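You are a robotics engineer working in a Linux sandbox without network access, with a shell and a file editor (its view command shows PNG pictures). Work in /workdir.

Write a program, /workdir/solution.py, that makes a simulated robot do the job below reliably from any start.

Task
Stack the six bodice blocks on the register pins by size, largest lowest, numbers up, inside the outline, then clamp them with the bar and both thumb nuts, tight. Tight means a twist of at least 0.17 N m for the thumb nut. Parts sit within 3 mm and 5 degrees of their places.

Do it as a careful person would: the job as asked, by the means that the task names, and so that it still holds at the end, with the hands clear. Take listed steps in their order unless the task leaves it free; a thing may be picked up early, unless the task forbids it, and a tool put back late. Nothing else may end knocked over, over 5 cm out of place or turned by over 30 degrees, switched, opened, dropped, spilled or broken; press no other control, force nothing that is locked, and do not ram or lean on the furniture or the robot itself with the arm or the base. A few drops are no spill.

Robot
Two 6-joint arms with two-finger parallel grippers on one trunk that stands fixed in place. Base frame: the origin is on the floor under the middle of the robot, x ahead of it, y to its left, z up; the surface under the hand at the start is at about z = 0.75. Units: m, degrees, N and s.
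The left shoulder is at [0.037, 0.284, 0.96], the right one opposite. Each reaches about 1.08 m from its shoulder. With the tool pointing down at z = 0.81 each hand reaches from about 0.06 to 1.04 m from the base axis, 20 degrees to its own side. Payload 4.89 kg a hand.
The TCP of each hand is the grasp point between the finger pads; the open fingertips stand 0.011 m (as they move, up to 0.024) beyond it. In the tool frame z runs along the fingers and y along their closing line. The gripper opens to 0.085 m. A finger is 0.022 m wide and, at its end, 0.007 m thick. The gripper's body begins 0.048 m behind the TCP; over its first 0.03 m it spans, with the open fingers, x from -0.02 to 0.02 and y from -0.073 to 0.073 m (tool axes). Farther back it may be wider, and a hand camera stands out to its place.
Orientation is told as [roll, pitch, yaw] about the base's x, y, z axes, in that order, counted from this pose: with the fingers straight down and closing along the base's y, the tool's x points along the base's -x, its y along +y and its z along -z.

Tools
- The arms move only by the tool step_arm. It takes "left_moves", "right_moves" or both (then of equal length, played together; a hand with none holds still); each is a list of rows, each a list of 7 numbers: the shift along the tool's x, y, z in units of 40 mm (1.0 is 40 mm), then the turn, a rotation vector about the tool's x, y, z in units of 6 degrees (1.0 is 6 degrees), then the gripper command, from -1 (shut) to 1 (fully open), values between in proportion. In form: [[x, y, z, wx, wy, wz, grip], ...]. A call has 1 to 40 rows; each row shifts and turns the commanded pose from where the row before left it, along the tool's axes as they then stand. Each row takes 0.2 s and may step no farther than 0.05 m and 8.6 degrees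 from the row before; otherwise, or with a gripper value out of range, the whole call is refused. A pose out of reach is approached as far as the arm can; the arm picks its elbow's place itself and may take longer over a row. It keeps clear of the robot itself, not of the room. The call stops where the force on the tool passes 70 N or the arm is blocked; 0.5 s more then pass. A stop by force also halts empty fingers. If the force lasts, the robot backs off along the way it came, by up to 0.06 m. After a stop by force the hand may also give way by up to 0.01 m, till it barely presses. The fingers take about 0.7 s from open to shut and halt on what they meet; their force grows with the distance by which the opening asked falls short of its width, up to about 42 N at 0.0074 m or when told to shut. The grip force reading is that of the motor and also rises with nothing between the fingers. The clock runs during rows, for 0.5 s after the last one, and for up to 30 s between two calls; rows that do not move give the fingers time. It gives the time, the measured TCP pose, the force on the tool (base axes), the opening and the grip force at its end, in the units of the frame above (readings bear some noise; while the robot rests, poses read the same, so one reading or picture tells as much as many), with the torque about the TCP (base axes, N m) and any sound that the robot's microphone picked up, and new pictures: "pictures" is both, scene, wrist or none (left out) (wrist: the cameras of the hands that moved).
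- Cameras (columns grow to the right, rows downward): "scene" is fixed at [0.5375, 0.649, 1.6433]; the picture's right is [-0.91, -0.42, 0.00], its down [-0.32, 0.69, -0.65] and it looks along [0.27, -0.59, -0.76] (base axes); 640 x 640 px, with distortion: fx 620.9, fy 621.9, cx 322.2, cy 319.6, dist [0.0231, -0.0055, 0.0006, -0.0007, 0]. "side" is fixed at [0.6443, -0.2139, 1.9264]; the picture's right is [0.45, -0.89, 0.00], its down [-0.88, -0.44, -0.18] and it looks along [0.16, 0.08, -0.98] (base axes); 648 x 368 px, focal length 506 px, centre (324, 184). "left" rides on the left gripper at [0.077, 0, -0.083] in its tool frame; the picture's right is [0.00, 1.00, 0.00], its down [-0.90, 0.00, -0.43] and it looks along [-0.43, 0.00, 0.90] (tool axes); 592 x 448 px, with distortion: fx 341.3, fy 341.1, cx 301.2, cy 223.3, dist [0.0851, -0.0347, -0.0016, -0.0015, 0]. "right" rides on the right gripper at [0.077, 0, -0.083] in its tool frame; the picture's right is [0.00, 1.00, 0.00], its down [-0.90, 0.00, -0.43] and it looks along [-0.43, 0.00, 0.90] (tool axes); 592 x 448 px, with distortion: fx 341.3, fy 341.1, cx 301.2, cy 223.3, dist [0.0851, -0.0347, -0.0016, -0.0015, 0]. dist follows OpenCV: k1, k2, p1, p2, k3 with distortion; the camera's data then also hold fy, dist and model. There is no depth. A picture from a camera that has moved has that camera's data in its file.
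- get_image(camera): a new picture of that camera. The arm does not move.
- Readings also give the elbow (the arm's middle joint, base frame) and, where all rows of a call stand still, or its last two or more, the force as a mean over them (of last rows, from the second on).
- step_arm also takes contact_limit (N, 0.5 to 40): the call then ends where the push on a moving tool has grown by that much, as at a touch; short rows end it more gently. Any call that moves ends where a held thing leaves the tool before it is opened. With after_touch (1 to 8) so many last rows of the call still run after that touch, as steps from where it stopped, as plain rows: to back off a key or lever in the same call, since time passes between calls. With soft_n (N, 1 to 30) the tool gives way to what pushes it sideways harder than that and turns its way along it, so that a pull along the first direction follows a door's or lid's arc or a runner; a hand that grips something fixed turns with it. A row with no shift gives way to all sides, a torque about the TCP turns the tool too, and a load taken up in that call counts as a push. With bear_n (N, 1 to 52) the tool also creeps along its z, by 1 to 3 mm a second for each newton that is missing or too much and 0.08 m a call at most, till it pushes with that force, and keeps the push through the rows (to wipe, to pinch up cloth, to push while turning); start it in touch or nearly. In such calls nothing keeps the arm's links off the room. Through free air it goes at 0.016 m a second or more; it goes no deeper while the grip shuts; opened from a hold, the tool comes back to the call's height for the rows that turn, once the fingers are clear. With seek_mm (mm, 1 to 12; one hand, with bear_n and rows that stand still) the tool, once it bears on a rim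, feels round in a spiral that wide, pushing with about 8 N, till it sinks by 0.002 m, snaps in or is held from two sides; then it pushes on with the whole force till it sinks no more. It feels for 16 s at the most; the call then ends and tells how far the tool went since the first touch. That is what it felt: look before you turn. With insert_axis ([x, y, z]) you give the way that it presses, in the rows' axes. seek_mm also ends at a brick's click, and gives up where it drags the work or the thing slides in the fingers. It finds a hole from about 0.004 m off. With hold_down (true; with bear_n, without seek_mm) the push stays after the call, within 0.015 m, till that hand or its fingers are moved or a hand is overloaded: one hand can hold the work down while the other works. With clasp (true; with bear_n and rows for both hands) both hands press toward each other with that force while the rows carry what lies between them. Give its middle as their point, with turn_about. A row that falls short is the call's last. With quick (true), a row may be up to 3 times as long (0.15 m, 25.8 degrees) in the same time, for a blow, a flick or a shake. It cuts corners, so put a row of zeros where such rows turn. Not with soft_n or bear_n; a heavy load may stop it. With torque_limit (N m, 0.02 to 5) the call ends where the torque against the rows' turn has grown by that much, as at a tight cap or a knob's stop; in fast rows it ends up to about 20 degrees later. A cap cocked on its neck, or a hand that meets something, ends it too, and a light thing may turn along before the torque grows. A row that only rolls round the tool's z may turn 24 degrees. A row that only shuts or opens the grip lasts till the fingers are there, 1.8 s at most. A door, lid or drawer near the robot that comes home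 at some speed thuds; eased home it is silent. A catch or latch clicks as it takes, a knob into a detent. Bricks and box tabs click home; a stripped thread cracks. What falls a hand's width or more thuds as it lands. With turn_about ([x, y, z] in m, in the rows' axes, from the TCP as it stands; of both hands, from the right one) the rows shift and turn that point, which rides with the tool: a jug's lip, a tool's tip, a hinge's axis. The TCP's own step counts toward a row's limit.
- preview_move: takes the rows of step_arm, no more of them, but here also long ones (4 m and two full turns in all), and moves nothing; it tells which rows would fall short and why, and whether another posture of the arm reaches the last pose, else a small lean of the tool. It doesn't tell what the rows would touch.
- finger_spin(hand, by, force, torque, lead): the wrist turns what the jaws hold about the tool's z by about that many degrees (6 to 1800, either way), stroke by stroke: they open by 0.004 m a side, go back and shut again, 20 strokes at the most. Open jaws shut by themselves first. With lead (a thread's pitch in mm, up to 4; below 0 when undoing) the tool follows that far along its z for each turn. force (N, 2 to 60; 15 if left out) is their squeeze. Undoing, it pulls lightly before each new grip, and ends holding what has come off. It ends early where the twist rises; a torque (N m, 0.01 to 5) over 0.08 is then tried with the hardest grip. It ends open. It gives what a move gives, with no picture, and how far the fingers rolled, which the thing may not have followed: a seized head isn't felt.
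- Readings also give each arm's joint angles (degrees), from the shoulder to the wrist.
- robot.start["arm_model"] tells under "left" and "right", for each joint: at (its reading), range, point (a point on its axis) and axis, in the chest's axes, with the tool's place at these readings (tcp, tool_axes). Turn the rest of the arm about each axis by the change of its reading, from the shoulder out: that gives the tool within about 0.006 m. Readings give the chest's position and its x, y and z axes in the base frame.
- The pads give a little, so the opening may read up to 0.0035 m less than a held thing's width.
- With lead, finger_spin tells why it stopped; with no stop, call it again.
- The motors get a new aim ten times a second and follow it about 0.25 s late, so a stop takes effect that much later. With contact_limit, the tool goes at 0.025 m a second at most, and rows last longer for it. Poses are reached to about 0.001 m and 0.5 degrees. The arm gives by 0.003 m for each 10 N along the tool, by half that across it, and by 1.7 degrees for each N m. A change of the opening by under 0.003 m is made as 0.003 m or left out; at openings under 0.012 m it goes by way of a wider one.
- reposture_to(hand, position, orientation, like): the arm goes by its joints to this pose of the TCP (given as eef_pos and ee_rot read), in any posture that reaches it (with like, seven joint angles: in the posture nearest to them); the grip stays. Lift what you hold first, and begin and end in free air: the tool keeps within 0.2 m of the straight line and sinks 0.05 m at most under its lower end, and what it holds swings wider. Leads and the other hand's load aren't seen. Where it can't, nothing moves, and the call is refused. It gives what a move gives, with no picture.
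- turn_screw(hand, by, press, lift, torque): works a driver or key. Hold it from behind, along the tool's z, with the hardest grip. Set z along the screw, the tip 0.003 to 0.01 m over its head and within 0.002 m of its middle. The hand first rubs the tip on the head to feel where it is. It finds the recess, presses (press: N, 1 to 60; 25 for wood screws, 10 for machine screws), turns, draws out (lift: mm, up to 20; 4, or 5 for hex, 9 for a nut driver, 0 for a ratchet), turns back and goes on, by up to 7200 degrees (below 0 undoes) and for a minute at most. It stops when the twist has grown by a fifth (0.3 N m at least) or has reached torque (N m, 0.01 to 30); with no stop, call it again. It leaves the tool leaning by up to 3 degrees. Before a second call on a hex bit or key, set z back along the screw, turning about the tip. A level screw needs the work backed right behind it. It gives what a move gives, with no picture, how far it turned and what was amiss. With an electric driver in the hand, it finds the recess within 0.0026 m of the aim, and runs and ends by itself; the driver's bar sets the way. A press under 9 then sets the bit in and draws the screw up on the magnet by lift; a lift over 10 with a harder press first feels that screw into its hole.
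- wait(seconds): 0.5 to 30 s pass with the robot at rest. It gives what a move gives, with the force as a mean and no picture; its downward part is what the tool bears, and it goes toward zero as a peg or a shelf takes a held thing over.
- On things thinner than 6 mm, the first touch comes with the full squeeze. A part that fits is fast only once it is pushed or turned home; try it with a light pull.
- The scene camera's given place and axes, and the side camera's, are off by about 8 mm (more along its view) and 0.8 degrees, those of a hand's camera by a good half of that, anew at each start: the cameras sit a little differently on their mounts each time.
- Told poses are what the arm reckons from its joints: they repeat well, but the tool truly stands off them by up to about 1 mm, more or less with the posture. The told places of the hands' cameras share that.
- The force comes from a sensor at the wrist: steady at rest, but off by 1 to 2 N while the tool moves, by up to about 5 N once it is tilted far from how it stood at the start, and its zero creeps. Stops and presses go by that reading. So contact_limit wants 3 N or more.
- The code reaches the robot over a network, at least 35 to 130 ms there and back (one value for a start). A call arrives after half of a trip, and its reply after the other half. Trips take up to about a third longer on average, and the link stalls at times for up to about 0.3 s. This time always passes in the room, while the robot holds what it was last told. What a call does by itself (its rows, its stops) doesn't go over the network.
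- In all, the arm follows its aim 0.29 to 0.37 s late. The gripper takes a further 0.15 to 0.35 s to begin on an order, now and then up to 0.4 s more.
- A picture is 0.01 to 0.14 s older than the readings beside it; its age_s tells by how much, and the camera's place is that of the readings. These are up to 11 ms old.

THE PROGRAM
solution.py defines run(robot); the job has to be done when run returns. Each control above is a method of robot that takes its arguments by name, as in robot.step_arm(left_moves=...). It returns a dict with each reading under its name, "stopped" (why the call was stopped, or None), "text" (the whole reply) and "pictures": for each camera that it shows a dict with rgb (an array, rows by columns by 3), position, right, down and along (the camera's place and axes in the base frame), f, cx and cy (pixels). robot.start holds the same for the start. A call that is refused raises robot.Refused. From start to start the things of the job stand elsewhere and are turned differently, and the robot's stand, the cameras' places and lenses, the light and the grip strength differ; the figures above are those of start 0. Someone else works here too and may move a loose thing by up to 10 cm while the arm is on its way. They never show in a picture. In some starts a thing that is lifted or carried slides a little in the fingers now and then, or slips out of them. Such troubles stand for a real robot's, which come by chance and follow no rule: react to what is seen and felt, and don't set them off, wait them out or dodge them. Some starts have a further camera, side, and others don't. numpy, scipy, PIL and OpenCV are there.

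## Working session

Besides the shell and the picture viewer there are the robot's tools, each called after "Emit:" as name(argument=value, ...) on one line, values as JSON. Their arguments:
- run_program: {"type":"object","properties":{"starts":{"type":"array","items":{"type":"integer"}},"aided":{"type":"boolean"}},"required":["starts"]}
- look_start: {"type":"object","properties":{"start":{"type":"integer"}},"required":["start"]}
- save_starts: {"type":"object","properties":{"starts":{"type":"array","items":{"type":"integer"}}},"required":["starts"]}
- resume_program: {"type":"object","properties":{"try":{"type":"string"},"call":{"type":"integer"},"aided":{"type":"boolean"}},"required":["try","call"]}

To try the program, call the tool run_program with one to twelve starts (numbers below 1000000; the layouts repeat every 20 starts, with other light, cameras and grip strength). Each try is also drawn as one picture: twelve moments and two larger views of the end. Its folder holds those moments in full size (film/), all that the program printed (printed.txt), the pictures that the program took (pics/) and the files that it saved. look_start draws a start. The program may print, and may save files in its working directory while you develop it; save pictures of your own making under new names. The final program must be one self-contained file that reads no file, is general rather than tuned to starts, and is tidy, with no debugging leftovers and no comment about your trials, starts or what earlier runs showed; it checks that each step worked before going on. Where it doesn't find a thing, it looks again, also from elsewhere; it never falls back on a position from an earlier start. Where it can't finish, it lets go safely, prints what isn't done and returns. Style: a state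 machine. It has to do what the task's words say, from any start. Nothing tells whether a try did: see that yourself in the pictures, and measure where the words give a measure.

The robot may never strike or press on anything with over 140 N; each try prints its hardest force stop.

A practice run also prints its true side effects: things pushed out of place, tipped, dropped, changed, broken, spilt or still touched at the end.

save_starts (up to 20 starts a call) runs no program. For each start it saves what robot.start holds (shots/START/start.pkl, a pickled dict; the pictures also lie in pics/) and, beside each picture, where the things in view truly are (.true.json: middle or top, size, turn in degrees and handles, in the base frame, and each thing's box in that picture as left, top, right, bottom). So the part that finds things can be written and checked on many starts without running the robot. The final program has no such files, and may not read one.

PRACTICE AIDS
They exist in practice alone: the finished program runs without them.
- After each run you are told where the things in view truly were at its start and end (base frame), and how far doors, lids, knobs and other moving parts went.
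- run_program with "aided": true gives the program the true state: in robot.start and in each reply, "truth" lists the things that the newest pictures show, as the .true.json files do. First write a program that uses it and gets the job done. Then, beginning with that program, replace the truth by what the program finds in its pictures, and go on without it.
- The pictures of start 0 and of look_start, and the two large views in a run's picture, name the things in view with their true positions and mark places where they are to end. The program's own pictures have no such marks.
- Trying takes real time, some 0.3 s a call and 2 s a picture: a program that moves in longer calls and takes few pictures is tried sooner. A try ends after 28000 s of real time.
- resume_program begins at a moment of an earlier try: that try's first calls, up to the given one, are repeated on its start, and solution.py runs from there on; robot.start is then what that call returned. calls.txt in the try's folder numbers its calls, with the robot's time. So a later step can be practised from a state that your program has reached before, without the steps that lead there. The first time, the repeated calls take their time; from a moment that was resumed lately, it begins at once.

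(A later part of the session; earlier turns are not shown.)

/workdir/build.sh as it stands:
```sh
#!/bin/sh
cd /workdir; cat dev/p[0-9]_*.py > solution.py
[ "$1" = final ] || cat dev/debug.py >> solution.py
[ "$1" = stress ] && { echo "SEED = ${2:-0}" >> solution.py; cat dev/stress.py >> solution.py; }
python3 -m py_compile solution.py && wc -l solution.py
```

```bash
cd /workdir; python3 dev/brief.py 039; grep -n -i "nut" runs/039_start421/log.txt | head -60; rm -rf runs/*/pics
```

```text
== 039_start401 Done: the stack is clamped and both nuts are tight.
   119:block 10 <SLIP> FI (9deg z773) PI AL IN CH
== 039_start421 Done: the stack is clamped and both nuts are tight.
   70:block 14 <SLIP> FI (11deg z767)rest PI SE FI (0deg z772) PI AL IN CH
   238:second thumb nut !second thumb nut is not in fingers')! FI (44deg z765) PI AL <SLIP> FI (90deg z770)rest PI SE FI (90deg z771) PI AL IN CH TI
200:FIND first thumb nut #275 t569
201:    best_fit first thumb nut [109, 110, 111, 112] sup 0.86 like 0.87 True [707.1  95.1 773. ] yaw -150.1 tilt 0.8 d [  -0.7    1.1    4.3   -1.     0.5 -150.1]
203:PICK first thumb nut #279 t585
204:    fit first thumb nut [113, 114] sup 0.83 h 0.84 w 0.81 vis 1.00 [707.6  95.2 771.8] yaw -150.1 tilt 0.9 d [ 0.5  0.  -1.3  0.   0.  -0. ]
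207:ALIGN first thumb nut #288 t607
208:    best_fit first thumb nut [116] sup 0.79 h 0.56 w 0.79 vis 0.60 [829.7 271.1 872.8] yaw -143.1 tilt 0.9 d [-0.7 -0.2  1.3 -0.5  0.6 -0. ]
209:    fit first thumb nut [116] sup 0.73 h 0.53 w 0.73 vis 0.60 [830.5 271.1 871.7] yaw -143.0 tilt 0.3 d [ 0.2 -0.3  0.2 -0.  -0.   0.1]
211:    best_fit first thumb nut [117] sup 0.85 h 0.57 w 0.85 vis 0.60 [799.9 204.7 840.8] yaw -143.0 tilt 1.0 d [-1.   0.1  1.2 -0.5  0.7 -0. ]
212:    fit first thumb nut [117] sup 0.79 h 0.54 w 0.79 vis 0.61 [800.7 204.5 839.7] yaw -142.9 tilt 0.3 d [-0.1 -0.  -0.  -0.  -0.   0.1]
214:INSERT first thumb nut #292 t614
219:CHECK first thumb nut #299 t625
221:    best_fit first thumb nut [118, 119, 120, 121] sup 0.78 h 0.89 w 0.71 vis 1.00 [800.1 205.  829.3] yaw -98.1 tilt 1.1 d [-0.1  0.1  5.9 -0.2  1.1  0. ]
222:TIGHTEN first thumb nut #304 t642
230:    best_fit first thumb nut [122, 123, 124, 125] sup 0.75 h 0.90 w 0.71 vis 1.00 [800.1 204.8 823.7] yaw -98.1 tilt 0.3 d [-0.1  0.   0.1 -0.2  0.3  0. ]
231:FIND second thumb nut #320 t928
232:    best_fit second thumb nut [126, 127, 128, 129] sup 0.71 like 0.69 True [671.3 -25.1 760.8] yaw 103.9 tilt 89.8 d [  -5.9    1.1   -7.9 -125.5    1.9  125.9]
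234:PICK second thumb nut #324 t946
235:    fit second thumb nut [130, 131] sup 0.63 h 0.73 w 0.52 vis 1.00 [671.7 -25.2 760.9] yaw 132.1 tilt 89.4 d [ 0.4 -0.1  0.   0.   0.4  0.8]
238:  !! Setback('the second thumb nut is not in the fingers')
239:RECOVER second thumb nut #332 t964
240:FIND second thumb nut #335 t968
241:    best_fit second thumb nut [132, 133, 134, 135] sup 0.77 like 0.78 True [679.3 -15.3 764.8] yaw 108.0 tilt 44.2 d [  7.4   9.3   0.8 -21.4 -38.8 -11.7]
243:PICK second thumb nut #340 t990
244:    fit second thumb nut [136, 137] sup 0.78 h 0.79 w 0.75 vis 1.00 [679.4 -15.6 764.3] yaw 108.1 tilt 44.2 d [ 0.1 -0.3 -0.4 -0.  -0.1  0.2]
247:ALIGN second thumb nut #349 t1016
250:RECOVER second thumb nut #350 t1017
251:FIND second thumb nut #351 t1018
252:    best_fit second thumb nut [138, 139, 140, 141] sup 0.77 like 0.74 True [805.6  30.3 770.3] yaw -90.5 tilt 89.9 d [ 32.   23.5   6.3 -66.2  72.7 -70.9]
254:PICK second thumb nut #356 t1039
255:    fit second thumb nut [142, 143] sup 0.78 h 0.91 w 0.77 vis 1.00 [806.   30.1 771. ] yaw -111.7 tilt 90.4 d [ 0.4 -0.3  0.7  0.   0.5 -0.8]
258:SET_DOWN second thumb nut #365 t1058
261:FIND second thumb nut #372 t1074
262:    best_fit second thumb nut [144, 145, 146, 147] sup 0.80 like 0.80 True [833.2   8.  770.6] yaw -152.4 tilt 90.2 d [ 2.9 -2.2 -0.5  0.3  0.   0.2]
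264:PICK second thumb nut #377 t1093
265:    fit second thumb nut [148, 149] sup 0.68 h 0.66 w 0.58 vis 1.00 [832.9   7.8 770.6] yaw 85.3 tilt 89.8 d [-0.3 -0.2  0.   0.3 -0.2  0.5]
268:ALIGN second thumb nut #386 t1117
269:    best_fit second thumb nut [151] sup 0.86 h 0.82 w 0.86 vis 0.64 [869.8 266.  872.7] yaw -8.3 tilt 51.5 d [-1.7  0.6  2.7  0.2 -1.3 -0.7]
270:    fit second thumb nut [151] sup 0.63 h 0.62 w 0.63 vis 0.67 [871.6 265.4 870.1] yaw -9.6 tilt 52.5 d [ 0.2 -0.   0.1 -0.  -0.3 -1.6]
272:    best_fit second thumb nut [152] sup 0.93 h 0.99 w 0.93 vis 0.62 [853.  198.  838.6] yaw -8.1 tilt 1.1 d [-0.3  0.2 -1.2 -0.7  0.8  0. ]
273:    fit second thumb nut [152] sup 0.31 h 0.24 w 0.31 vis 0.64 [853.3 197.9 840. ] yaw -8.1 tilt 0.3 d [ 0.   0.   0.2 -0.   0.   0. ]
275:INSERT second thumb nut #390 t1127
280:CHECK second thumb nut #397 t1144
282:    best_fit second thumb nut [153, 154, 155, 156] sup 0.76 h 0.86 w 0.69 vis 1.00 [853.8 197.6 829.6] yaw -98.0 tilt 1.3 d [ 0.2  0.1  6.1 -1.2 -0.6 -0. ]
283:TIGHTEN second thumb nut #402 t1162
290:    best_fit second thumb nut [157, 158, 159, 160] sup 0.73 h 0.86 w 0.70 vis 1.00 [853.6 197.5 823.8] yaw -97.9 tilt 1.3 d [ 0.   0.   0.5  1.3 -0.2  0. ]
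291:TIGHTEN first thumb nut #417 t1420
297:    best_fit first thumb nut [161, 162, 163, 164] sup 0.76 h 0.89 w 0.71 vis 1.00 [800.1 204.8 823.6] yaw -98.0 tilt 0.8 d [-0.1 -0.1  0.2  0.8  0.  -0. ]
298:FINISH first thumb nut #431 t1560
```

View /workdir/runs/039_start421/film.png

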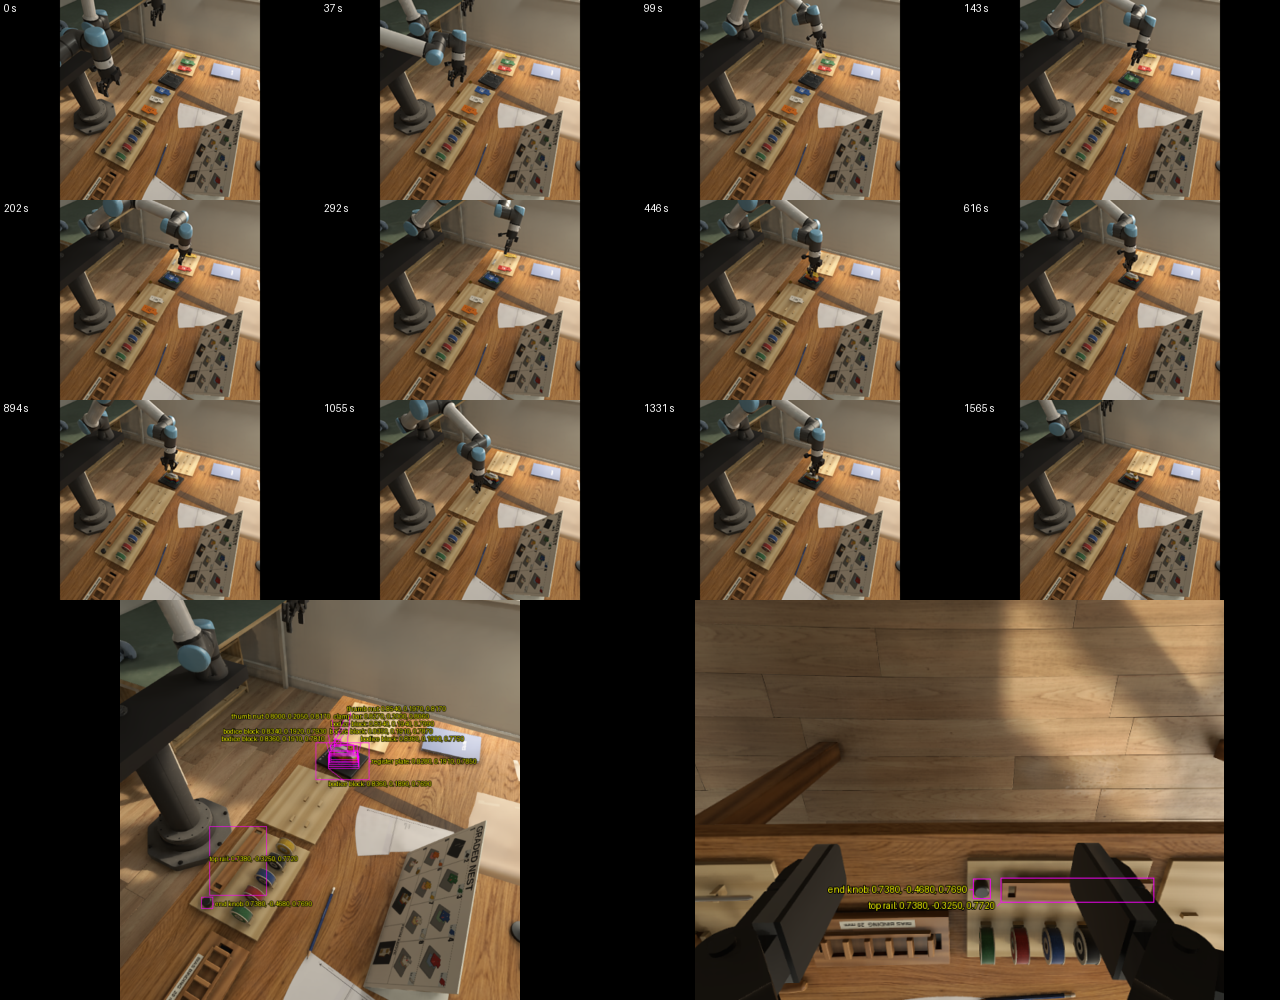

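```bash
cd /workdir && rm -rf dev_v6 && cp -r dev dev_v6 && ./build.sh final && grep -n -i -E "open\(|pickle|debug|truth|imwrite|/workdir" solution.py; md5sum solution.py
```

```text
1877 solution.py
d781e850bacd546e4e1f970e4b21cb09  solution.py
```

Emit:
run_program(starts=[500,501,502,503,504,505,506,507,508,509,510,511])

```text
start 500: the program ran to its end; ended at 1171 s after 371 calls; force stops 0; side effects: none; picture: runs/040_start500/film.png
truly, at the start (base frame, m): register plate middle [0.835, 0.092, 0.785], turned -94.0 degrees; bodice block middle [0.849, 0.32, 0.77], turned -92.0 degrees; bodice block middle [0.808, -0.05, 0.77], turned -91.0 degrees; bodice block middle [0.85, 0.232, 0.77], turned -88.0 degrees; bodice block middle [0.808, -0.233, 0.77], turned -90.0 degrees; bodice block middle [0.844, 0.417, 0.77], turned -87.0 degrees; bodice block middle [0.806, -0.138, 0.77], turned -86.0 degrees; clamp bar middle [0.743, 0.279, 0.771], turned 1.0 degrees; thumb nut middle [0.716, 0.107, 0.757], turned 68.0 degrees; thumb nut middle [0.705, -0.074, 0.766], turned -105.0 degrees; top rail middle [0.738, -0.425, 0.772], turned -90.0 degrees; binding reel middle [0.841, -0.342, 0.786], turned 0.0 degrees; binding reel middle [0.841, -0.396, 0.786], turned 0.0 degrees; binding reel middle [0.841, -0.45, 0.786], turned 0.0 degrees; reel parts board middle [0.798, -0.45, 0.758], turned -90.0 degrees; bar parts board middle [0.817, 0.321, 0.758], turned -89.0 degrees
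truly, at the end (base frame, m): register plate middle [0.835, 0.092, 0.785], turned -93.0 degrees; bodice block middle [0.843, 0.091, 0.769], turned -93.0 degrees; bodice block middle [0.842, 0.091, 0.775], turned -93.0 degrees; bodice block middle [0.842, 0.092, 0.781], turned -94.0 degrees; bodice block middle [0.841, 0.093, 0.787], turned -94.0 degrees; bodice block middle [0.84, 0.095, 0.793], turned -93.0 degrees; bodice block middle [0.84, 0.095, 0.799], turned -93.0 degrees; clamp bar middle [0.833, 0.102, 0.806], turned -93.0 degrees; thumb nut middle [0.859, 0.1, 0.817], turned 49.0 degrees; thumb nut middle [0.806, 0.103, 0.817], turned -116.0 degrees; top rail middle [0.738, -0.425, 0.772], turned -90.0 degrees; end knob middle [0.738, -0.568, 0.769], turned -90.0 degrees; reel parts board middle [0.798, -0.45, 0.758], turned -90.0 degrees
pick: the left arm did not get there: stopped in row 3 (left hand): the held thing left the tool; the commanded pose is now the measured one
pick: the right arm did not get there: stopped in row 3 (right hand): the held thing left the tool; the commanded pose is now the measured one
Done: the stack is clamped and both nuts are tight.

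start 501: the program ran to its end; ended at 1603 s after 406 calls; force stops 0; side effects: none; picture: runs/040_start501/film.png
truly, at the start (base frame, m): register plate middle [0.829, 0.19, 0.785], turned -98.0 degrees; bodice block middle [0.872, 0.431, 0.77], turned -89.0 degrees; bodice block middle [0.829, 0.05, 0.77], turned -92.0 degrees; bodice block middle [0.878, 0.343, 0.77], turned -85.0 degrees; bodice block middle [0.827, -0.134, 0.77], turned -91.0 degrees; bodice block middle [0.861, 0.527, 0.77], turned -84.0 degrees; bodice block middle [0.826, -0.038, 0.77], turned -87.0 degrees; clamp bar middle [0.768, 0.384, 0.771], turned 4.0 degrees; thumb nut middle [0.707, 0.095, 0.766], turned 170.0 degrees; thumb nut middle [0.678, -0.025, 0.762], turned -92.0 degrees; top rail middle [0.738, -0.325, 0.772], turned -90.0 degrees; binding reel middle [0.841, -0.242, 0.786], turned 0.0 degrees; binding reel middle [0.841, -0.296, 0.786], turned 0.0 degrees; binding reel middle [0.841, -0.35, 0.786], turned 0.0 degrees; reel parts board middle [0.798, -0.35, 0.758], turned -90.0 degrees; binding reel middle [0.841, -0.404, 0.786], turned 0.0 degrees
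truly, at the end (base frame, m): register plate middle [0.829, 0.191, 0.785], turned -98.0 degrees; bodice block middle [0.837, 0.189, 0.769], turned -98.0 degrees; bodice block middle [0.836, 0.19, 0.775], turned -98.0 degrees; bodice block middle [0.836, 0.191, 0.781], turned -98.0 degrees; bodice block middle [0.835, 0.191, 0.787], turned -98.0 degrees; bodice block middle [0.834, 0.192, 0.793], turned -98.0 degrees; bodice block middle [0.835, 0.193, 0.799], turned -98.0 degrees; clamp bar middle [0.828, 0.201, 0.806], turned -98.0 degrees; thumb nut middle [0.801, 0.205, 0.817], turned 170.0 degrees; thumb nut middle [0.854, 0.197, 0.817], turned 179.0 degrees; end knob middle [0.738, -0.468, 0.769], turned -90.0 degrees; top rail middle [0.738, -0.325, 0.772], turned -90.0 degrees
pick: the left arm did not get there: stopped in row 3 (left hand): the held thing left the tool; the commanded pose is now the measured one
pick: the block 8 is not in the fingers
align: the left arm did not get there: stopped in row 21 (left hand): the held thing left the tool; the commanded pose is now the measured one
Done: the stack is clamped and both nuts are tight.

start 502: the program ran to its end; ended at 1131 s after 338 calls; force stops 0; side effects: none; picture: runs/040_start502/film.png
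truly, at the start (base frame, m): register plate middle [0.73, 0.08, 0.785], turned -90.0 degrees; bodice block middle [0.781, 0.33, 0.77], turned -86.0 degrees; bodice block middle [0.706, -0.054, 0.77], turned -91.0 degrees; bodice block middle [0.791, 0.242, 0.77], turned -82.0 degrees; bodice block middle [0.709, -0.237, 0.77], turned -90.0 degrees; bodice block middle [0.766, 0.425, 0.77], turned -81.0 degrees; bodice block middle [0.705, -0.142, 0.77], turned -86.0 degrees; clamp bar middle [0.68, 0.278, 0.771], turned 7.0 degrees; thumb nut middle [0.578, -0.077, 0.766], turned 139.0 degrees; thumb nut middle [0.629, -0.178, 0.766], turned -103.0 degrees; top rail middle [0.638, -0.425, 0.772], turned -90.0 degrees; binding reel middle [0.741, -0.342, 0.786], turned 0.0 degrees; bar parts board middle [0.749, 0.327, 0.758], turned -83.0 degrees; binding reel middle [0.741, -0.396, 0.786], turned 0.0 degrees; nut parts board middle [0.677, -0.147, 0.758], turned -89.0 degrees; binding reel middle [0.741, -0.45, 0.786], turned 0.0 degrees
truly, at the end (base frame, m): register plate middle [0.73, 0.08, 0.785], turned -90.0 degrees; bodice block middle [0.737, 0.079, 0.769], turned -90.0 degrees; bodice block middle [0.737, 0.08, 0.775], turned -90.0 degrees; bodice block middle [0.736, 0.081, 0.781], turned -90.0 degrees; bodice block middle [0.736, 0.082, 0.787], turned -90.0 degrees; bodice block middle [0.735, 0.082, 0.793], turned -90.0 degrees; bodice block middle [0.735, 0.083, 0.799], turned -90.0 degrees; clamp bar middle [0.727, 0.09, 0.806], turned 89.0 degrees; thumb nut middle [0.7, 0.09, 0.817], turned 139.0 degrees; thumb nut middle [0.754, 0.09, 0.817], turned -103.0 degrees; top rail middle [0.638, -0.425, 0.772], turned -90.0 degrees; end knob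 middle [0.638, -0.568, 0.769], turned -90.0 degrees; binding reel middle [0.741, -0.504, 0.786], turned 0.0 degrees; reel parts board middle [0.698, -0.45, 0.758], turned -90.0 degrees; binding reel middle [0.741, -0.45, 0.786], turned 0.0 degrees; binding reel middle [0.741, -0.558, 0.786], turned 0.0 degrees
Done: the stack is clamped and both nuts are tight.

start 503: the program ran to its end; ended at 1173 s after 346 calls; force stops 0; side effects: none; picture: runs/040_start503/film.png
truly, at the start (base frame, m): register plate middle [0.725, 0.135, 0.785], turned -89.0 degrees; bodice block middle [0.723, 0.368, 0.77], turned -94.0 degrees; bodice block middle [0.729, 0.0, 0.77], turned -92.0 degrees; bodice block middle [0.721, 0.28, 0.77], turned -90.0 degrees; bodice block middle [0.727, -0.184, 0.77], turned -91.0 degrees; bodice block middle [0.721, 0.465, 0.77], turned -89.0 degrees; bodice block middle [0.726, -0.088, 0.77], turned -87.0 degrees; clamp bar middle [0.615, 0.331, 0.771], turned -1.0 degrees; thumb nut middle [0.618, 0.018, 0.766], turned 165.0 degrees; thumb nut middle [0.584, -0.06, 0.76], turned -51.0 degrees; binding reel middle [0.741, -0.292, 0.786], turned 0.0 degrees; binding reel middle [0.741, -0.346, 0.786], turned 0.0 degrees; top rail middle [0.638, -0.375, 0.772], turned -90.0 degrees; binding reel middle [0.741, -0.4, 0.786], turned 0.0 degrees; reel parts board middle [0.698, -0.4, 0.758], turned -90.0 degrees; bar parts board middle [0.691, 0.37, 0.758], turned -91.0 degrees
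truly, at the end (base frame, m): register plate middle [0.725, 0.135, 0.785], turned -88.0 degrees; bodice block middle [0.733, 0.135, 0.769], turned -88.0 degrees; bodice block middle [0.732, 0.136, 0.775], turned -88.0 degrees; bodice block middle [0.731, 0.136, 0.781], turned -89.0 degrees; bodice block middle [0.731, 0.137, 0.787], turned -89.0 degrees; bodice block middle [0.73, 0.138, 0.793], turned -89.0 degrees; bodice block middle [0.73, 0.139, 0.799], turned -88.0 degrees; clamp bar middle [0.721, 0.145, 0.806], turned -88.0 degrees; thumb nut middle [0.694, 0.144, 0.817], turned 170.0 degrees; thumb nut middle [0.748, 0.146, 0.817], turned 115.0 degrees; end knob middle [0.638, -0.518, 0.769], turned -90.0 degrees; top rail middle [0.638, -0.375, 0.772], turned -90.0 degrees; binding reel middle [0.741, -0.508, 0.786], turned 0.0 degrees; binding reel middle [0.741, -0.454, 0.786], turned 0.0 degrees; reel parts board middle [0.698, -0.4, 0.758], turned -90.0 degrees; binding reel middle [0.741, -0.4, 0.786], turned 0.0 degrees
pick: the first thumb nut is not where it was
Done: the stack is clamped and both nuts are tight.

start 504: the program ran to its end; ended at 1200 s after 333 calls; force stops 0; side effects: none; picture: runs/040_start504/film.png
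truly, at the start (base frame, m): register plate middle [0.79, 0.19, 0.785], turned -90.0 degrees; bodice block middle [0.827, 0.428, 0.77], turned -87.0 degrees; bodice block middle [0.779, 0.05, 0.77], turned -92.0 degrees; bodice block middle [0.835, 0.34, 0.77], turned -83.0 degrees; bodice block middle [0.777, -0.134, 0.77], turned -91.0 degrees; bodice block middle [0.814, 0.524, 0.77], turned -82.0 degrees; bodice block middle [0.776, -0.038, 0.77], turned -87.0 degrees; clamp bar middle [0.724, 0.379, 0.771], turned 6.0 degrees; thumb nut middle [0.679, 0.158, 0.757], turned -94.0 degrees; thumb nut middle [0.63, 0.036, 0.757], turned 95.0 degrees; bar parts board middle [0.795, 0.426, 0.758], turned -84.0 degrees; top rail middle [0.688, -0.325, 0.772], turned -90.0 degrees; nut parts board middle [0.748, -0.042, 0.758], turned -90.0 degrees; binding reel middle [0.791, -0.242, 0.786], turned 0.0 degrees; binding reel middle [0.791, -0.296, 0.786], turned 0.0 degrees
truly, at the end (base frame, m): register plate middle [0.789, 0.19, 0.785], turned -90.0 degrees; bodice block middle [0.797, 0.19, 0.769], turned -89.0 degrees; bodice block middle [0.797, 0.191, 0.775], turned -89.0 degrees; bodice block middle [0.796, 0.192, 0.781], turned -89.0 degrees; bodice block middle [0.796, 0.192, 0.787], turned -90.0 degrees; bodice block middle [0.795, 0.193, 0.793], turned -89.0 degrees; bodice block middle [0.794, 0.193, 0.799], turned -90.0 degrees; clamp bar middle [0.786, 0.2, 0.806], turned -89.0 degrees; thumb nut middle [0.759, 0.2, 0.817], turned -85.0 degrees; thumb nut middle [0.813, 0.2, 0.817], turned 92.0 degrees; end knob middle [0.688, -0.468, 0.769], turned -90.0 degrees; top rail middle [0.688, -0.325, 0.772], turned -90.0 degrees; binding reel middle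 [0.791, -0.458, 0.786], turned 0.0 degrees; binding reel middle [0.791, -0.404, 0.786], turned 0.0 degrees; reel parts board middle [0.748, -0.35, 0.758], turned -90.0 degrees; binding reel middle [0.791, -0.35, 0.786], turned 0.0 degrees
Done: the stack is clamped and both nuts are tight.

start 505: the program ran to its end; ended at 1107 s after 332 calls; force stops 0; side effects: none; picture: runs/040_start505/film.png
truly, at the start (base frame, m): register plate middle [0.74, 0.24, 0.785], turned -90.0 degrees; bodice block middle [0.762, 0.471, 0.77], turned -99.0 degrees; bodice block middle [0.726, 0.094, 0.77], turned -91.0 degrees; bodice block middle [0.752, 0.383, 0.77], turned -95.0 degrees; bodice block middle [0.727, -0.089, 0.77], turned -90.0 degrees; bodice block middle [0.769, 0.567, 0.77], turned -94.0 degrees; bodice block middle [0.725, 0.006, 0.77], turned -86.0 degrees; clamp bar middle [0.652, 0.444, 0.771], turned -6.0 degrees; thumb nut middle [0.616, 0.044, 0.766], turned 67.0 degrees; thumb nut middle [0.607, -0.04, 0.766], turned -17.0 degrees; top rail middle [0.638, -0.275, 0.772], turned -90.0 degrees; binding reel middle [0.741, -0.192, 0.786], turned 0.0 degrees; bar parts board middle [0.73, 0.475, 0.758], turned -96.0 degrees; nut parts board middle [0.697, 0.002, 0.758], turned -89.0 degrees; binding reel middle [0.741, -0.246, 0.786], turned 0.0 degrees; binding reel middle [0.741, -0.3, 0.786], turned 0.0 degrees
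truly, at the end (base frame, m): register plate middle [0.74, 0.24, 0.785], turned -90.0 degrees; bodice block middle [0.748, 0.24, 0.769], turned -89.0 degrees; bodice block middle [0.747, 0.24, 0.775], turned -90.0 degrees; bodice block middle [0.746, 0.241, 0.781], turned -90.0 degrees; bodice block middle [0.746, 0.242, 0.787], turned -90.0 degrees; bodice block middle [0.746, 0.243, 0.793], turned -90.0 degrees; bodice block middle [0.745, 0.243, 0.799], turned -90.0 degrees; clamp bar middle [0.736, 0.25, 0.806], turned -91.0 degrees; thumb nut middle [0.71, 0.25, 0.817], turned 86.0 degrees; thumb nut middle [0.764, 0.25, 0.817], turned -3.0 degrees; end knob middle [0.638, -0.418, 0.769], turned -90.0 degrees; binding reel middle [0.741, -0.408, 0.786], turned 0.0 degrees; bar parts board middle [0.73, 0.475, 0.758], turned -96.0 degrees; top rail middle [0.638, -0.275, 0.772], turned -90.0 degrees; binding reel middle [0.741, -0.354, 0.786], turned 0.0 degrees; reel rack base middle [0.75, -0.585, 0.767], turned -90.0 degrees
Done: the stack is clamped and both nuts are tight.

start 506: the program ran to its end; ended at 1186 s after 364 calls; force stops 0; side effects: none; picture: runs/040_start506/film.png
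truly, at the start (base frame, m): register plate middle [0.815, 0.093, 0.785], turned -92.0 degrees; bodice block middle [0.909, 0.329, 0.77], turned -92.0 degrees; bodice block middle [0.829, -0.05, 0.77], turned -92.0 degrees; bodice block middle [0.91, 0.241, 0.77], turned -88.0 degrees; bodice block middle [0.827, -0.234, 0.77], turned -91.0 degrees; bodice block middle [0.905, 0.426, 0.77], turned -87.0 degrees; bodice block middle [0.826, -0.138, 0.77], turned -87.0 degrees; clamp bar middle [0.803, 0.289, 0.771], turned 1.0 degrees; thumb nut middle [0.702, 0.006, 0.761], turned -158.0 degrees; thumb nut middle [0.723, -0.188, 0.766], turned 124.0 degrees; bar parts board middle [0.877, 0.33, 0.758], turned -89.0 degrees; top rail middle [0.738, -0.425, 0.772], turned -90.0 degrees; nut parts board middle [0.798, -0.142, 0.758], turned -90.0 degrees; binding reel middle [0.841, -0.342, 0.786], turned 0.0 degrees
truly, at the end (base frame, m): register plate middle [0.815, 0.093, 0.785], turned -92.0 degrees; bodice block middle [0.823, 0.092, 0.769], turned -92.0 degrees; bodice block middle [0.822, 0.093, 0.775], turned -92.0 degrees; bodice block middle [0.822, 0.094, 0.781], turned -92.0 degrees; bodice block middle [0.821, 0.095, 0.787], turned -92.0 degrees; bodice block middle [0.82, 0.095, 0.793], turned -92.0 degrees; bodice block middle [0.82, 0.096, 0.799], turned -92.0 degrees; clamp bar middle [0.813, 0.103, 0.806], turned 88.0 degrees; thumb nut middle [0.785, 0.104, 0.817], turned 86.0 degrees; thumb nut middle [0.839, 0.102, 0.817], turned 120.0 degrees; top rail middle [0.738, -0.425, 0.772], turned -90.0 degrees; end knob middle [0.738, -0.568, 0.769], turned -90.0 degrees; reel parts board middle [0.798, -0.45, 0.758], turned -90.0 degrees
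Done: the stack is clamped and both nuts are tight.

start 507: the program ran to its end; ended at 1296 s after 362 calls; force stops 0; side effects: none; picture: runs/040_start507/film.png
truly, at the start (base frame, m): register plate middle [0.69, 0.09, 0.785], turned -90.0 degrees; bodice block middle [0.692, 0.313, 0.77], turned -96.0 degrees; bodice block middle [0.679, -0.05, 0.77], turned -92.0 degrees; bodice block middle [0.687, 0.224, 0.77], turned -92.0 degrees; bodice block middle [0.677, -0.234, 0.77], turned -91.0 degrees; bodice block middle [0.695, 0.409, 0.77], turned -91.0 degrees; bodice block middle [0.676, -0.138, 0.77], turned -87.0 degrees; clamp bar middle [0.583, 0.28, 0.771], turned -3.0 degrees; thumb nut middle [0.545, 0.129, 0.757], turned -127.0 degrees; thumb nut middle [0.527, -0.173, 0.757], turned 133.0 degrees; binding reel middle [0.691, -0.342, 0.786], turned 0.0 degrees; binding reel middle [0.691, -0.396, 0.786], turned 0.0 degrees; bar parts board middle [0.66, 0.316, 0.758], turned -93.0 degrees; binding reel middle [0.691, -0.45, 0.786], turned 0.0 degrees; top rail middle [0.588, -0.425, 0.772], turned -90.0 degrees; nut parts board middle [0.648, -0.142, 0.758], turned -90.0 degrees
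truly, at the end (base frame, m): register plate middle [0.69, 0.09, 0.785], turned -90.0 degrees; bodice block middle [0.698, 0.091, 0.769], turned -90.0 degrees; bodice block middle [0.697, 0.091, 0.775], turned -90.0 degrees; bodice block middle [0.697, 0.092, 0.781], turned -90.0 degrees; bodice block middle [0.697, 0.092, 0.787], turned -90.0 degrees; bodice block middle [0.696, 0.093, 0.793], turned -89.0 degrees; bodice block middle [0.695, 0.094, 0.799], turned -89.0 degrees; clamp bar middle [0.687, 0.1, 0.806], turned -91.0 degrees; thumb nut middle [0.66, 0.1, 0.817], turned -135.0 degrees; thumb nut middle [0.714, 0.1, 0.817], turned 110.0 degrees; top rail middle [0.588, -0.425, 0.772], turned -90.0 degrees; end knob middle [0.588, -0.568, 0.769], turned -90.0 degrees; binding reel middle [0.691, -0.504, 0.786], turned 0.0 degrees; binding reel middle [0.691, -0.45, 0.786], turned 0.0 degrees; binding reel middle [0.691, -0.558, 0.786], turned 0.0 degrees; reel parts board middle [0.648, -0.45, 0.758], turned -90.0 degrees
align: the right arm did not get there: stopped in row 7 (right hand): the held thing left the tool; the commanded pose is now the measured one
Done: the stack is clamped and both nuts are tight.

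start 508: the program ran to its end; ended at 1243 s after 373 calls; force stops 0; side effects: none; picture: runs/040_start508/film.png
truly, at the start (base frame, m): register plate middle [0.775, 0.091, 0.785], turned -86.0 degrees; bodice block middle [0.798, 0.33, 0.77], turned -93.0 degrees; bodice block middle [0.768, -0.06, 0.77], turned -94.0 degrees; bodice block middle [0.797, 0.241, 0.77], turned -89.0 degrees; bodice block middle [0.76, -0.243, 0.77], turned -93.0 degrees; bodice block middle [0.796, 0.426, 0.77], turned -88.0 degrees; bodice block middle [0.762, -0.148, 0.77], turned -89.0 degrees; clamp bar middle [0.691, 0.292, 0.771], turned 0.0 degrees; thumb nut middle [0.662, 0.043, 0.757], turned 16.0 degrees; thumb nut middle [0.681, -0.132, 0.766], turned -136.0 degrees; top rail middle [0.688, -0.425, 0.772], turned -90.0 degrees; binding reel middle [0.791, -0.342, 0.786], turned 0.0 degrees; bar parts board middle [0.766, 0.331, 0.758], turned -90.0 degrees; binding reel middle [0.791, -0.396, 0.786], turned 0.0 degrees; binding reel middle [0.791, -0.45, 0.786], turned 0.0 degrees; nut parts board middle [0.734, -0.151, 0.758], turned -92.0 degrees
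truly, at the end (base frame, m): register plate middle [0.775, 0.091, 0.785], turned -86.0 degrees; bodice block middle [0.783, 0.092, 0.769], turned -86.0 degrees; bodice block middle [0.782, 0.093, 0.775], turned -86.0 degrees; bodice block middle [0.782, 0.093, 0.781], turned -86.0 degrees; bodice block middle [0.781, 0.094, 0.787], turned -86.0 degrees; bodice block middle [0.78, 0.095, 0.793], turned -86.0 degrees; bodice block middle [0.78, 0.095, 0.799], turned -87.0 degrees; clamp bar middle [0.771, 0.101, 0.806], turned -87.0 degrees; thumb nut middle [0.744, 0.099, 0.817], turned 9.0 degrees; thumb nut middle [0.798, 0.103, 0.817], turned -132.0 degrees; top rail middle [0.688, -0.425, 0.772], turned -90.0 degrees; end knob middle [0.688, -0.568, 0.769], turned -90.0 degrees; reel parts board middle [0.748, -0.45, 0.758], turned -90.0 degrees; binding reel middle [0.791, -0.504, 0.786], turned 0.0 degrees; binding reel middle [0.791, -0.45, 0.786], turned 0.0 degrees; binding reel middle [0.791, -0.558, 0.786], turned 0.0 degrees
pick: the left arm did not get there: stopped in row 3 (left hand): the held thing left the tool; the commanded pose is now the measured one
Done: the stack is clamped and both nuts are tight.

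start 509: the program ran to its end; ended at 1380 s after 339 calls; force stops 0; side effects: none; picture: runs/040_start509/film.png
truly, at the start (base frame, m): register plate middle [0.783, 0.242, 0.785], turned -93.0 degrees; bodice block middle [0.776, 0.472, 0.77], turned -95.0 degrees; bodice block middle [0.779, 0.1, 0.77], turned -92.0 degrees; bodice block middle [0.773, 0.384, 0.77], turned -91.0 degrees; bodice block middle [0.777, -0.084, 0.77], turned -91.0 degrees; bodice block middle [0.776, 0.569, 0.77], turned -90.0 degrees; bodice block middle [0.776, 0.012, 0.77], turned -87.0 degrees; clamp bar middle [0.668, 0.436, 0.771], turned -2.0 degrees; thumb nut middle [0.675, 0.14, 0.766], turned 97.0 degrees; thumb nut middle [0.621, 0.045, 0.757], turned 139.0 degrees; top rail middle [0.688, -0.275, 0.772], turned -90.0 degrees; binding reel middle [0.791, -0.246, 0.786], turned 0.0 degrees; binding reel middle [0.791, -0.192, 0.786], turned 0.0 degrees; binding reel middle [0.791, -0.3, 0.786], turned 0.0 degrees; reel parts board middle [0.748, -0.3, 0.758], turned -90.0 degrees; binding reel middle [0.791, -0.354, 0.786], turned 0.0 degrees
truly, at the end (base frame, m): register plate middle [0.783, 0.242, 0.785], turned -93.0 degrees; bodice block middle [0.791, 0.242, 0.769], turned -93.0 degrees; bodice block middle [0.791, 0.242, 0.775], turned -92.0 degrees; bodice block middle [0.79, 0.243, 0.781], turned -92.0 degrees; bodice block middle [0.789, 0.244, 0.787], turned -93.0 degrees; bodice block middle [0.789, 0.244, 0.793], turned -93.0 degrees; bodice block middle [0.788, 0.245, 0.799], turned -92.0 degrees; clamp bar middle [0.78, 0.252, 0.806], turned -93.0 degrees; thumb nut middle [0.754, 0.253, 0.817], turned 97.0 degrees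; thumb nut middle [0.807, 0.251, 0.817], turned 150.0 degrees; end knob middle [0.688, -0.418, 0.769], turned -90.0 degrees; bar parts board middle [0.744, 0.474, 0.758], turned -92.0 degrees; top rail middle [0.688, -0.275, 0.772], turned -90.0 degrees; binding reel middle [0.791, -0.408, 0.786], turned 0.0 degrees; binding reel middle [0.791, -0.354, 0.786], turned 0.0 degrees; reel rack base middle [0.8, -0.585, 0.767], turned -90.0 degrees
Done: the stack is clamped and both nuts are tight.

start 510: the program ran to its end; ended at 1263 s after 386 calls; force stops 0; side effects: none; picture: runs/040_start510/film.png
truly, at the start (base frame, m): register plate middle [0.824, 0.138, 0.785], turned -94.0 degrees; bodice block middle [0.867, 0.377, 0.77], turned -87.0 degrees; bodice block middle [0.829, 0.0, 0.77], turned -92.0 degrees; bodice block middle [0.876, 0.289, 0.77], turned -83.0 degrees; bodice block middle [0.827, -0.184, 0.77], turned -91.0 degrees; bodice block middle [0.855, 0.473, 0.77], turned -82.0 degrees; bodice block middle [0.826, -0.088, 0.77], turned -87.0 degrees; clamp bar middle [0.765, 0.328, 0.771], turned 6.0 degrees; thumb nut middle [0.701, 0.137, 0.757], turned -65.0 degrees; thumb nut middle [0.702, -0.076, 0.766], turned -111.0 degrees; top rail middle [0.738, -0.375, 0.772], turned -90.0 degrees; binding reel middle [0.841, -0.292, 0.786], turned 0.0 degrees; binding reel middle [0.841, -0.346, 0.786], turned 0.0 degrees; reel parts board middle [0.798, -0.4, 0.758], turned -90.0 degrees; binding reel middle [0.841, -0.4, 0.786], turned 0.0 degrees; binding reel middle [0.841, -0.454, 0.786], turned 0.0 degrees
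truly, at the end (base frame, m): register plate middle [0.824, 0.138, 0.785], turned -94.0 degrees; bodice block middle [0.832, 0.137, 0.769], turned -94.0 degrees; bodice block middle [0.831, 0.138, 0.775], turned -94.0 degrees; bodice block middle [0.831, 0.138, 0.781], turned -94.0 degrees; bodice block middle [0.83, 0.139, 0.787], turned -94.0 degrees; bodice block middle [0.829, 0.14, 0.793], turned -95.0 degrees; bodice block middle [0.83, 0.141, 0.799], turned -94.0 degrees; clamp bar middle [0.822, 0.148, 0.806], turned -94.0 degrees; thumb nut middle [0.849, 0.146, 0.817], turned -71.0 degrees; thumb nut middle [0.795, 0.15, 0.817], turned -140.0 degrees; end knob middle [0.738, -0.518, 0.769], turned -90.0 degrees; top rail middle [0.738, -0.375, 0.772], turned -90.0 degrees
pick: the left arm did not get there: stopped in row 4 (left hand): the held thing left the tool; the commanded pose is now the measured one
pick: the left arm did not get there: stopped in row 1 (left hand): the held thing left the tool; the commanded pose is now the measured one
pick: the first thumb nut is not where it was
Done: the stack is clamped and both nuts are tight.

start 511: the program ran to its end; ended at 1204 s after 342 calls; force stops 0; side effects: none; picture: runs/040_start511/film.png
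truly, at the start (base frame, m): register plate middle [0.708, 0.243, 0.785], turned -92.0 degrees; bodice block middle [0.715, 0.483, 0.77], turned -90.0 degrees; bodice block middle [0.724, 0.1, 0.77], turned -93.0 degrees; bodice block middle [0.719, 0.395, 0.77], turned -86.0 degrees; bodice block middle [0.717, -0.083, 0.77], turned -92.0 degrees; bodice block middle [0.706, 0.579, 0.77], turned -85.0 degrees; bodice block middle [0.719, 0.013, 0.77], turned -88.0 degrees; clamp bar middle [0.61, 0.438, 0.771], turned 3.0 degrees; thumb nut middle [0.613, 0.127, 0.766], turned 175.0 degrees; thumb nut middle [0.597, 0.063, 0.766], turned 89.0 degrees; binding reel middle [0.741, -0.192, 0.786], turned 0.0 degrees; binding reel middle [0.741, -0.246, 0.786], turned 0.0 degrees; binding reel middle [0.741, -0.3, 0.786], turned 0.0 degrees; top rail middle [0.638, -0.275, 0.772], turned -90.0 degrees; reel parts board middle [0.698, -0.3, 0.758], turned -90.0 degrees; binding reel middle [0.741, -0.354, 0.786], turned 0.0 degrees
truly, at the end (base frame, m): register plate middle [0.708, 0.243, 0.785], turned -92.0 degrees; bodice block middle [0.715, 0.243, 0.769], turned -91.0 degrees; bodice block middle [0.715, 0.244, 0.775], turned -91.0 degrees; bodice block middle [0.714, 0.244, 0.781], turned -91.0 degrees; bodice block middle [0.714, 0.245, 0.787], turned -91.0 degrees; bodice block middle [0.713, 0.245, 0.793], turned -92.0 degrees; bodice block middle [0.713, 0.246, 0.799], turned -92.0 degrees; clamp bar middle [0.705, 0.252, 0.806], turned -92.0 degrees; thumb nut middle [0.678, 0.254, 0.817], turned 174.0 degrees; thumb nut middle [0.732, 0.252, 0.817], turned 89.0 degrees; end knob middle [0.638, -0.418, 0.769], turned -90.0 degrees; bar parts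 board middle [0.683, 0.482, 0.758], turned -87.0 degrees; binding reel middle [0.741, -0.408, 0.786], turned 0.0 degrees; top rail middle [0.638, -0.275, 0.772], turned -90.0 degrees; binding reel middle [0.741, -0.354, 0.786], turned 0.0 degrees; reel rack base middle [0.75, -0.585, 0.767], turned -90.0 degrees
pick: the left arm did not get there: stopped in row 6 (left hand): the held thing left the tool; the commanded pose is now the measured one
Done: the stack is clamped and both nuts are tight.
```

```bash
cd /workdir; ls runs/040_start500; ls runs/040_start500/pics | tail -5; tail -32 runs/040_start500/calls.txt | cut -c1-330; cat runs/040_start500/printed.txt
```

```text
calls.txt
film
film.png
pics
printed.txt
solution.py
421_left.png
422_left.json
422_left.png
423_left.json
423_left.png
340 905.2 s step_arm
341 912.3 s step_arm
342 914.3 s step_arm
343 918.0 s step_arm
344 919.6 s step_arm
345 921.9 s step_arm
346 984.8 s finger_spin
347 1046.0 s finger_spin
348 1080.3 s finger_spin
349 1092.8 s finger_spin
350 1094.0 s step_arm
351 1095.1 s step_arm
352 1097.0 s step_arm
353 1098.9 s step_arm
354 1101.2 s step_arm
355 1105.3 s step_arm
356 1112.4 s step_arm
357 1114.3 s step_arm
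358 1118.0 s step_arm
359 1119.8 s step_arm
360 1122.1 s step_arm
361 1133.8 s finger_spin
362 1146.2 s finger_spin
363 1147.5 s step_arm
364 1148.6 s step_arm
365 1150.4 s step_arm
366 1152.3 s step_arm
367 1154.6 s step_arm
368 1158.7 s step_arm
369 1165.8 s step_arm
370 1166.8 s step_arm
371 1170.9 s step_arm
pick: the left arm did not get there: stopped in row 3 (left hand): the held thing left the tool; the commanded pose is now the measured one
pick: the right arm did not get there: stopped in row 3 (right hand): the held thing left the tool; the commanded pose is now the measured one
Done: the stack is clamped and both nuts are tight.
```

```bash
cd /workdir && cat > /tmp/mont.py <<'E'
import glob,sys,cv2,json,numpy as np,os
pre=sys.argv[1]
tiles=[]
for d in sorted(glob.glob(f'runs/{pre}_start*')):
    ps=sorted(glob.glob(d+'/pics/*.png'),key=lambda p:int(os.path.basename(p).split('_')[0]))
    for p in (ps[-4],ps[-1]):
        im=cv2.imread(p); h,w=im.shape[:2]
        im=im[h//2-150:h//2+110,w//2-130:w//2+130].copy()
        cv2.putText(im,d[-3:],(4,16),0,0.55,(0,255,255),2)
        tiles.append(im)
while len(tiles)%6: tiles.append(np.zeros_like(tiles[0]))
cv2.imwrite('v/end.png',np.vstack([np.hstack(tiles[i:i+6]) for i in range(0,len(tiles),6)]))
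E
python3 /tmp/mont.py 040; grep -h -i "finger_spin\|spin" runs/039_start421/log.txt | cut -c1-260 | tail -12
```

```text
    spin 1000 0.12 t 715.3 [0.8003, 0.2057, 0.8427] [0.5, -0.1, -106.1] 1000.0 7 None 
    spin 1000 0.12 t 777.1 [0.7993, 0.2048, 0.8408] [0.8, -0.1, -156.4] 950.0 6 None 
    spin 1000 0.12 t 811.0 [0.8002, 0.2052, 0.8413] [-0.5, -0.3, -6.1] 201.0 4 the twist at the wrist rose to the torque asked for 
    spin 900 0.29 t 893.7 [0.8003, 0.2052, 0.8409] [-0.2, 0.2, -96.3] 628.0 10 None 
    spin 600 0.19 t 906.6 [0.8003, 0.2052, 0.8409] [-0.2, 0.2, -112.3] 0.0 2 the twist at the wrist rose to the torque asked for 
    spin 1000 0.12 t 1235.6 [0.8538, 0.1973, 0.8426] [0.0, 0.2, -106.2] 1000.0 7 None 
    spin 1000 0.12 t 1297.3 [0.8541, 0.1977, 0.8405] [0.1, 0.1, -156.3] 950.0 6 None 
    spin 1000 0.12 t 1331.0 [0.8538, 0.1975, 0.8403] [0.1, -0.2, -10.9] 201.0 4 the twist at the wrist rose to the torque asked for 
    spin 900 0.29 t 1399.4 [0.8537, 0.1974, 0.8395] [0.1, 0.0, -77.7] 588.0 8 the twist at the wrist rose to the torque asked for 
    spin 1000 0.12 t 1443.2 [0.7998, 0.2049, 0.8385] [0.1, 0.3, -10.3] 0.0 2 the twist at the wrist rose to the torque asked for 
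    spin 900 0.29 t 1524.3 [0.8004, 0.2053, 0.8378] [-0.5, 0.4, -99.7] 628.0 10 None 
    spin 600 0.19 t 1537.7 [0.8005, 0.2054, 0.8379] [-0.2, 0.4, -117.3] 16.0 2 the twist at the wrist rose to the torque asked for 
```

View /workdir/v/end.png

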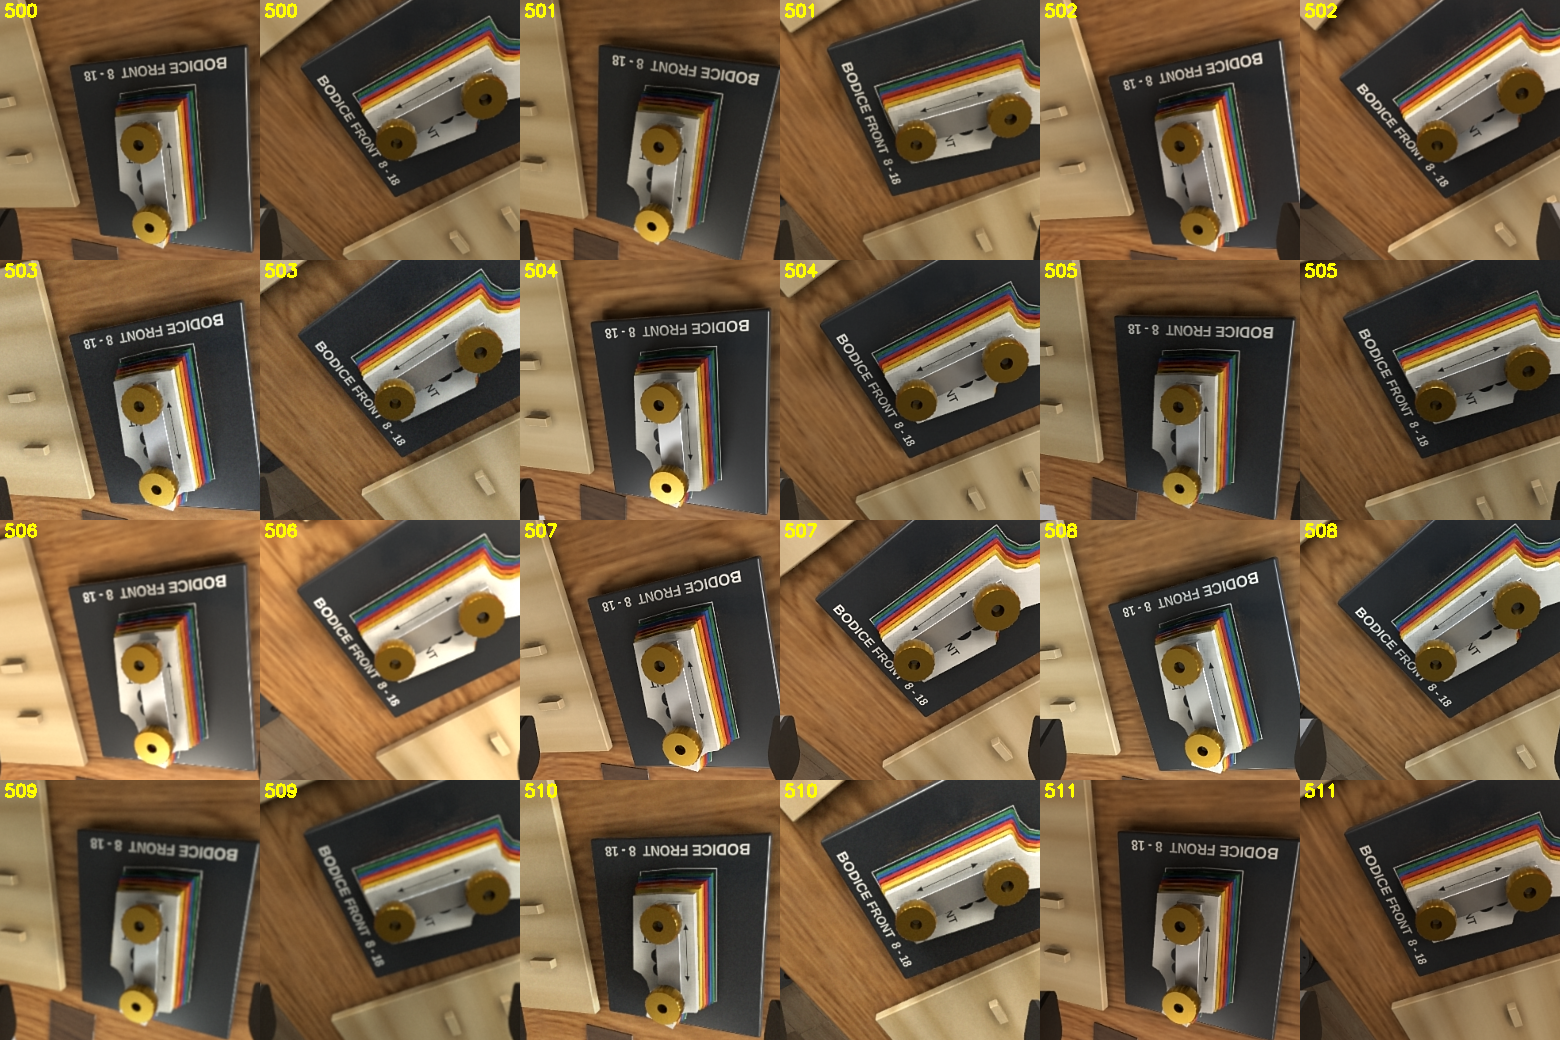

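```bash
cd /workdir && rm -rf runs/040*/pics && md5sum solution.py
```

```text
d781e850bacd546e4e1f970e4b21cb09  solution.py
```

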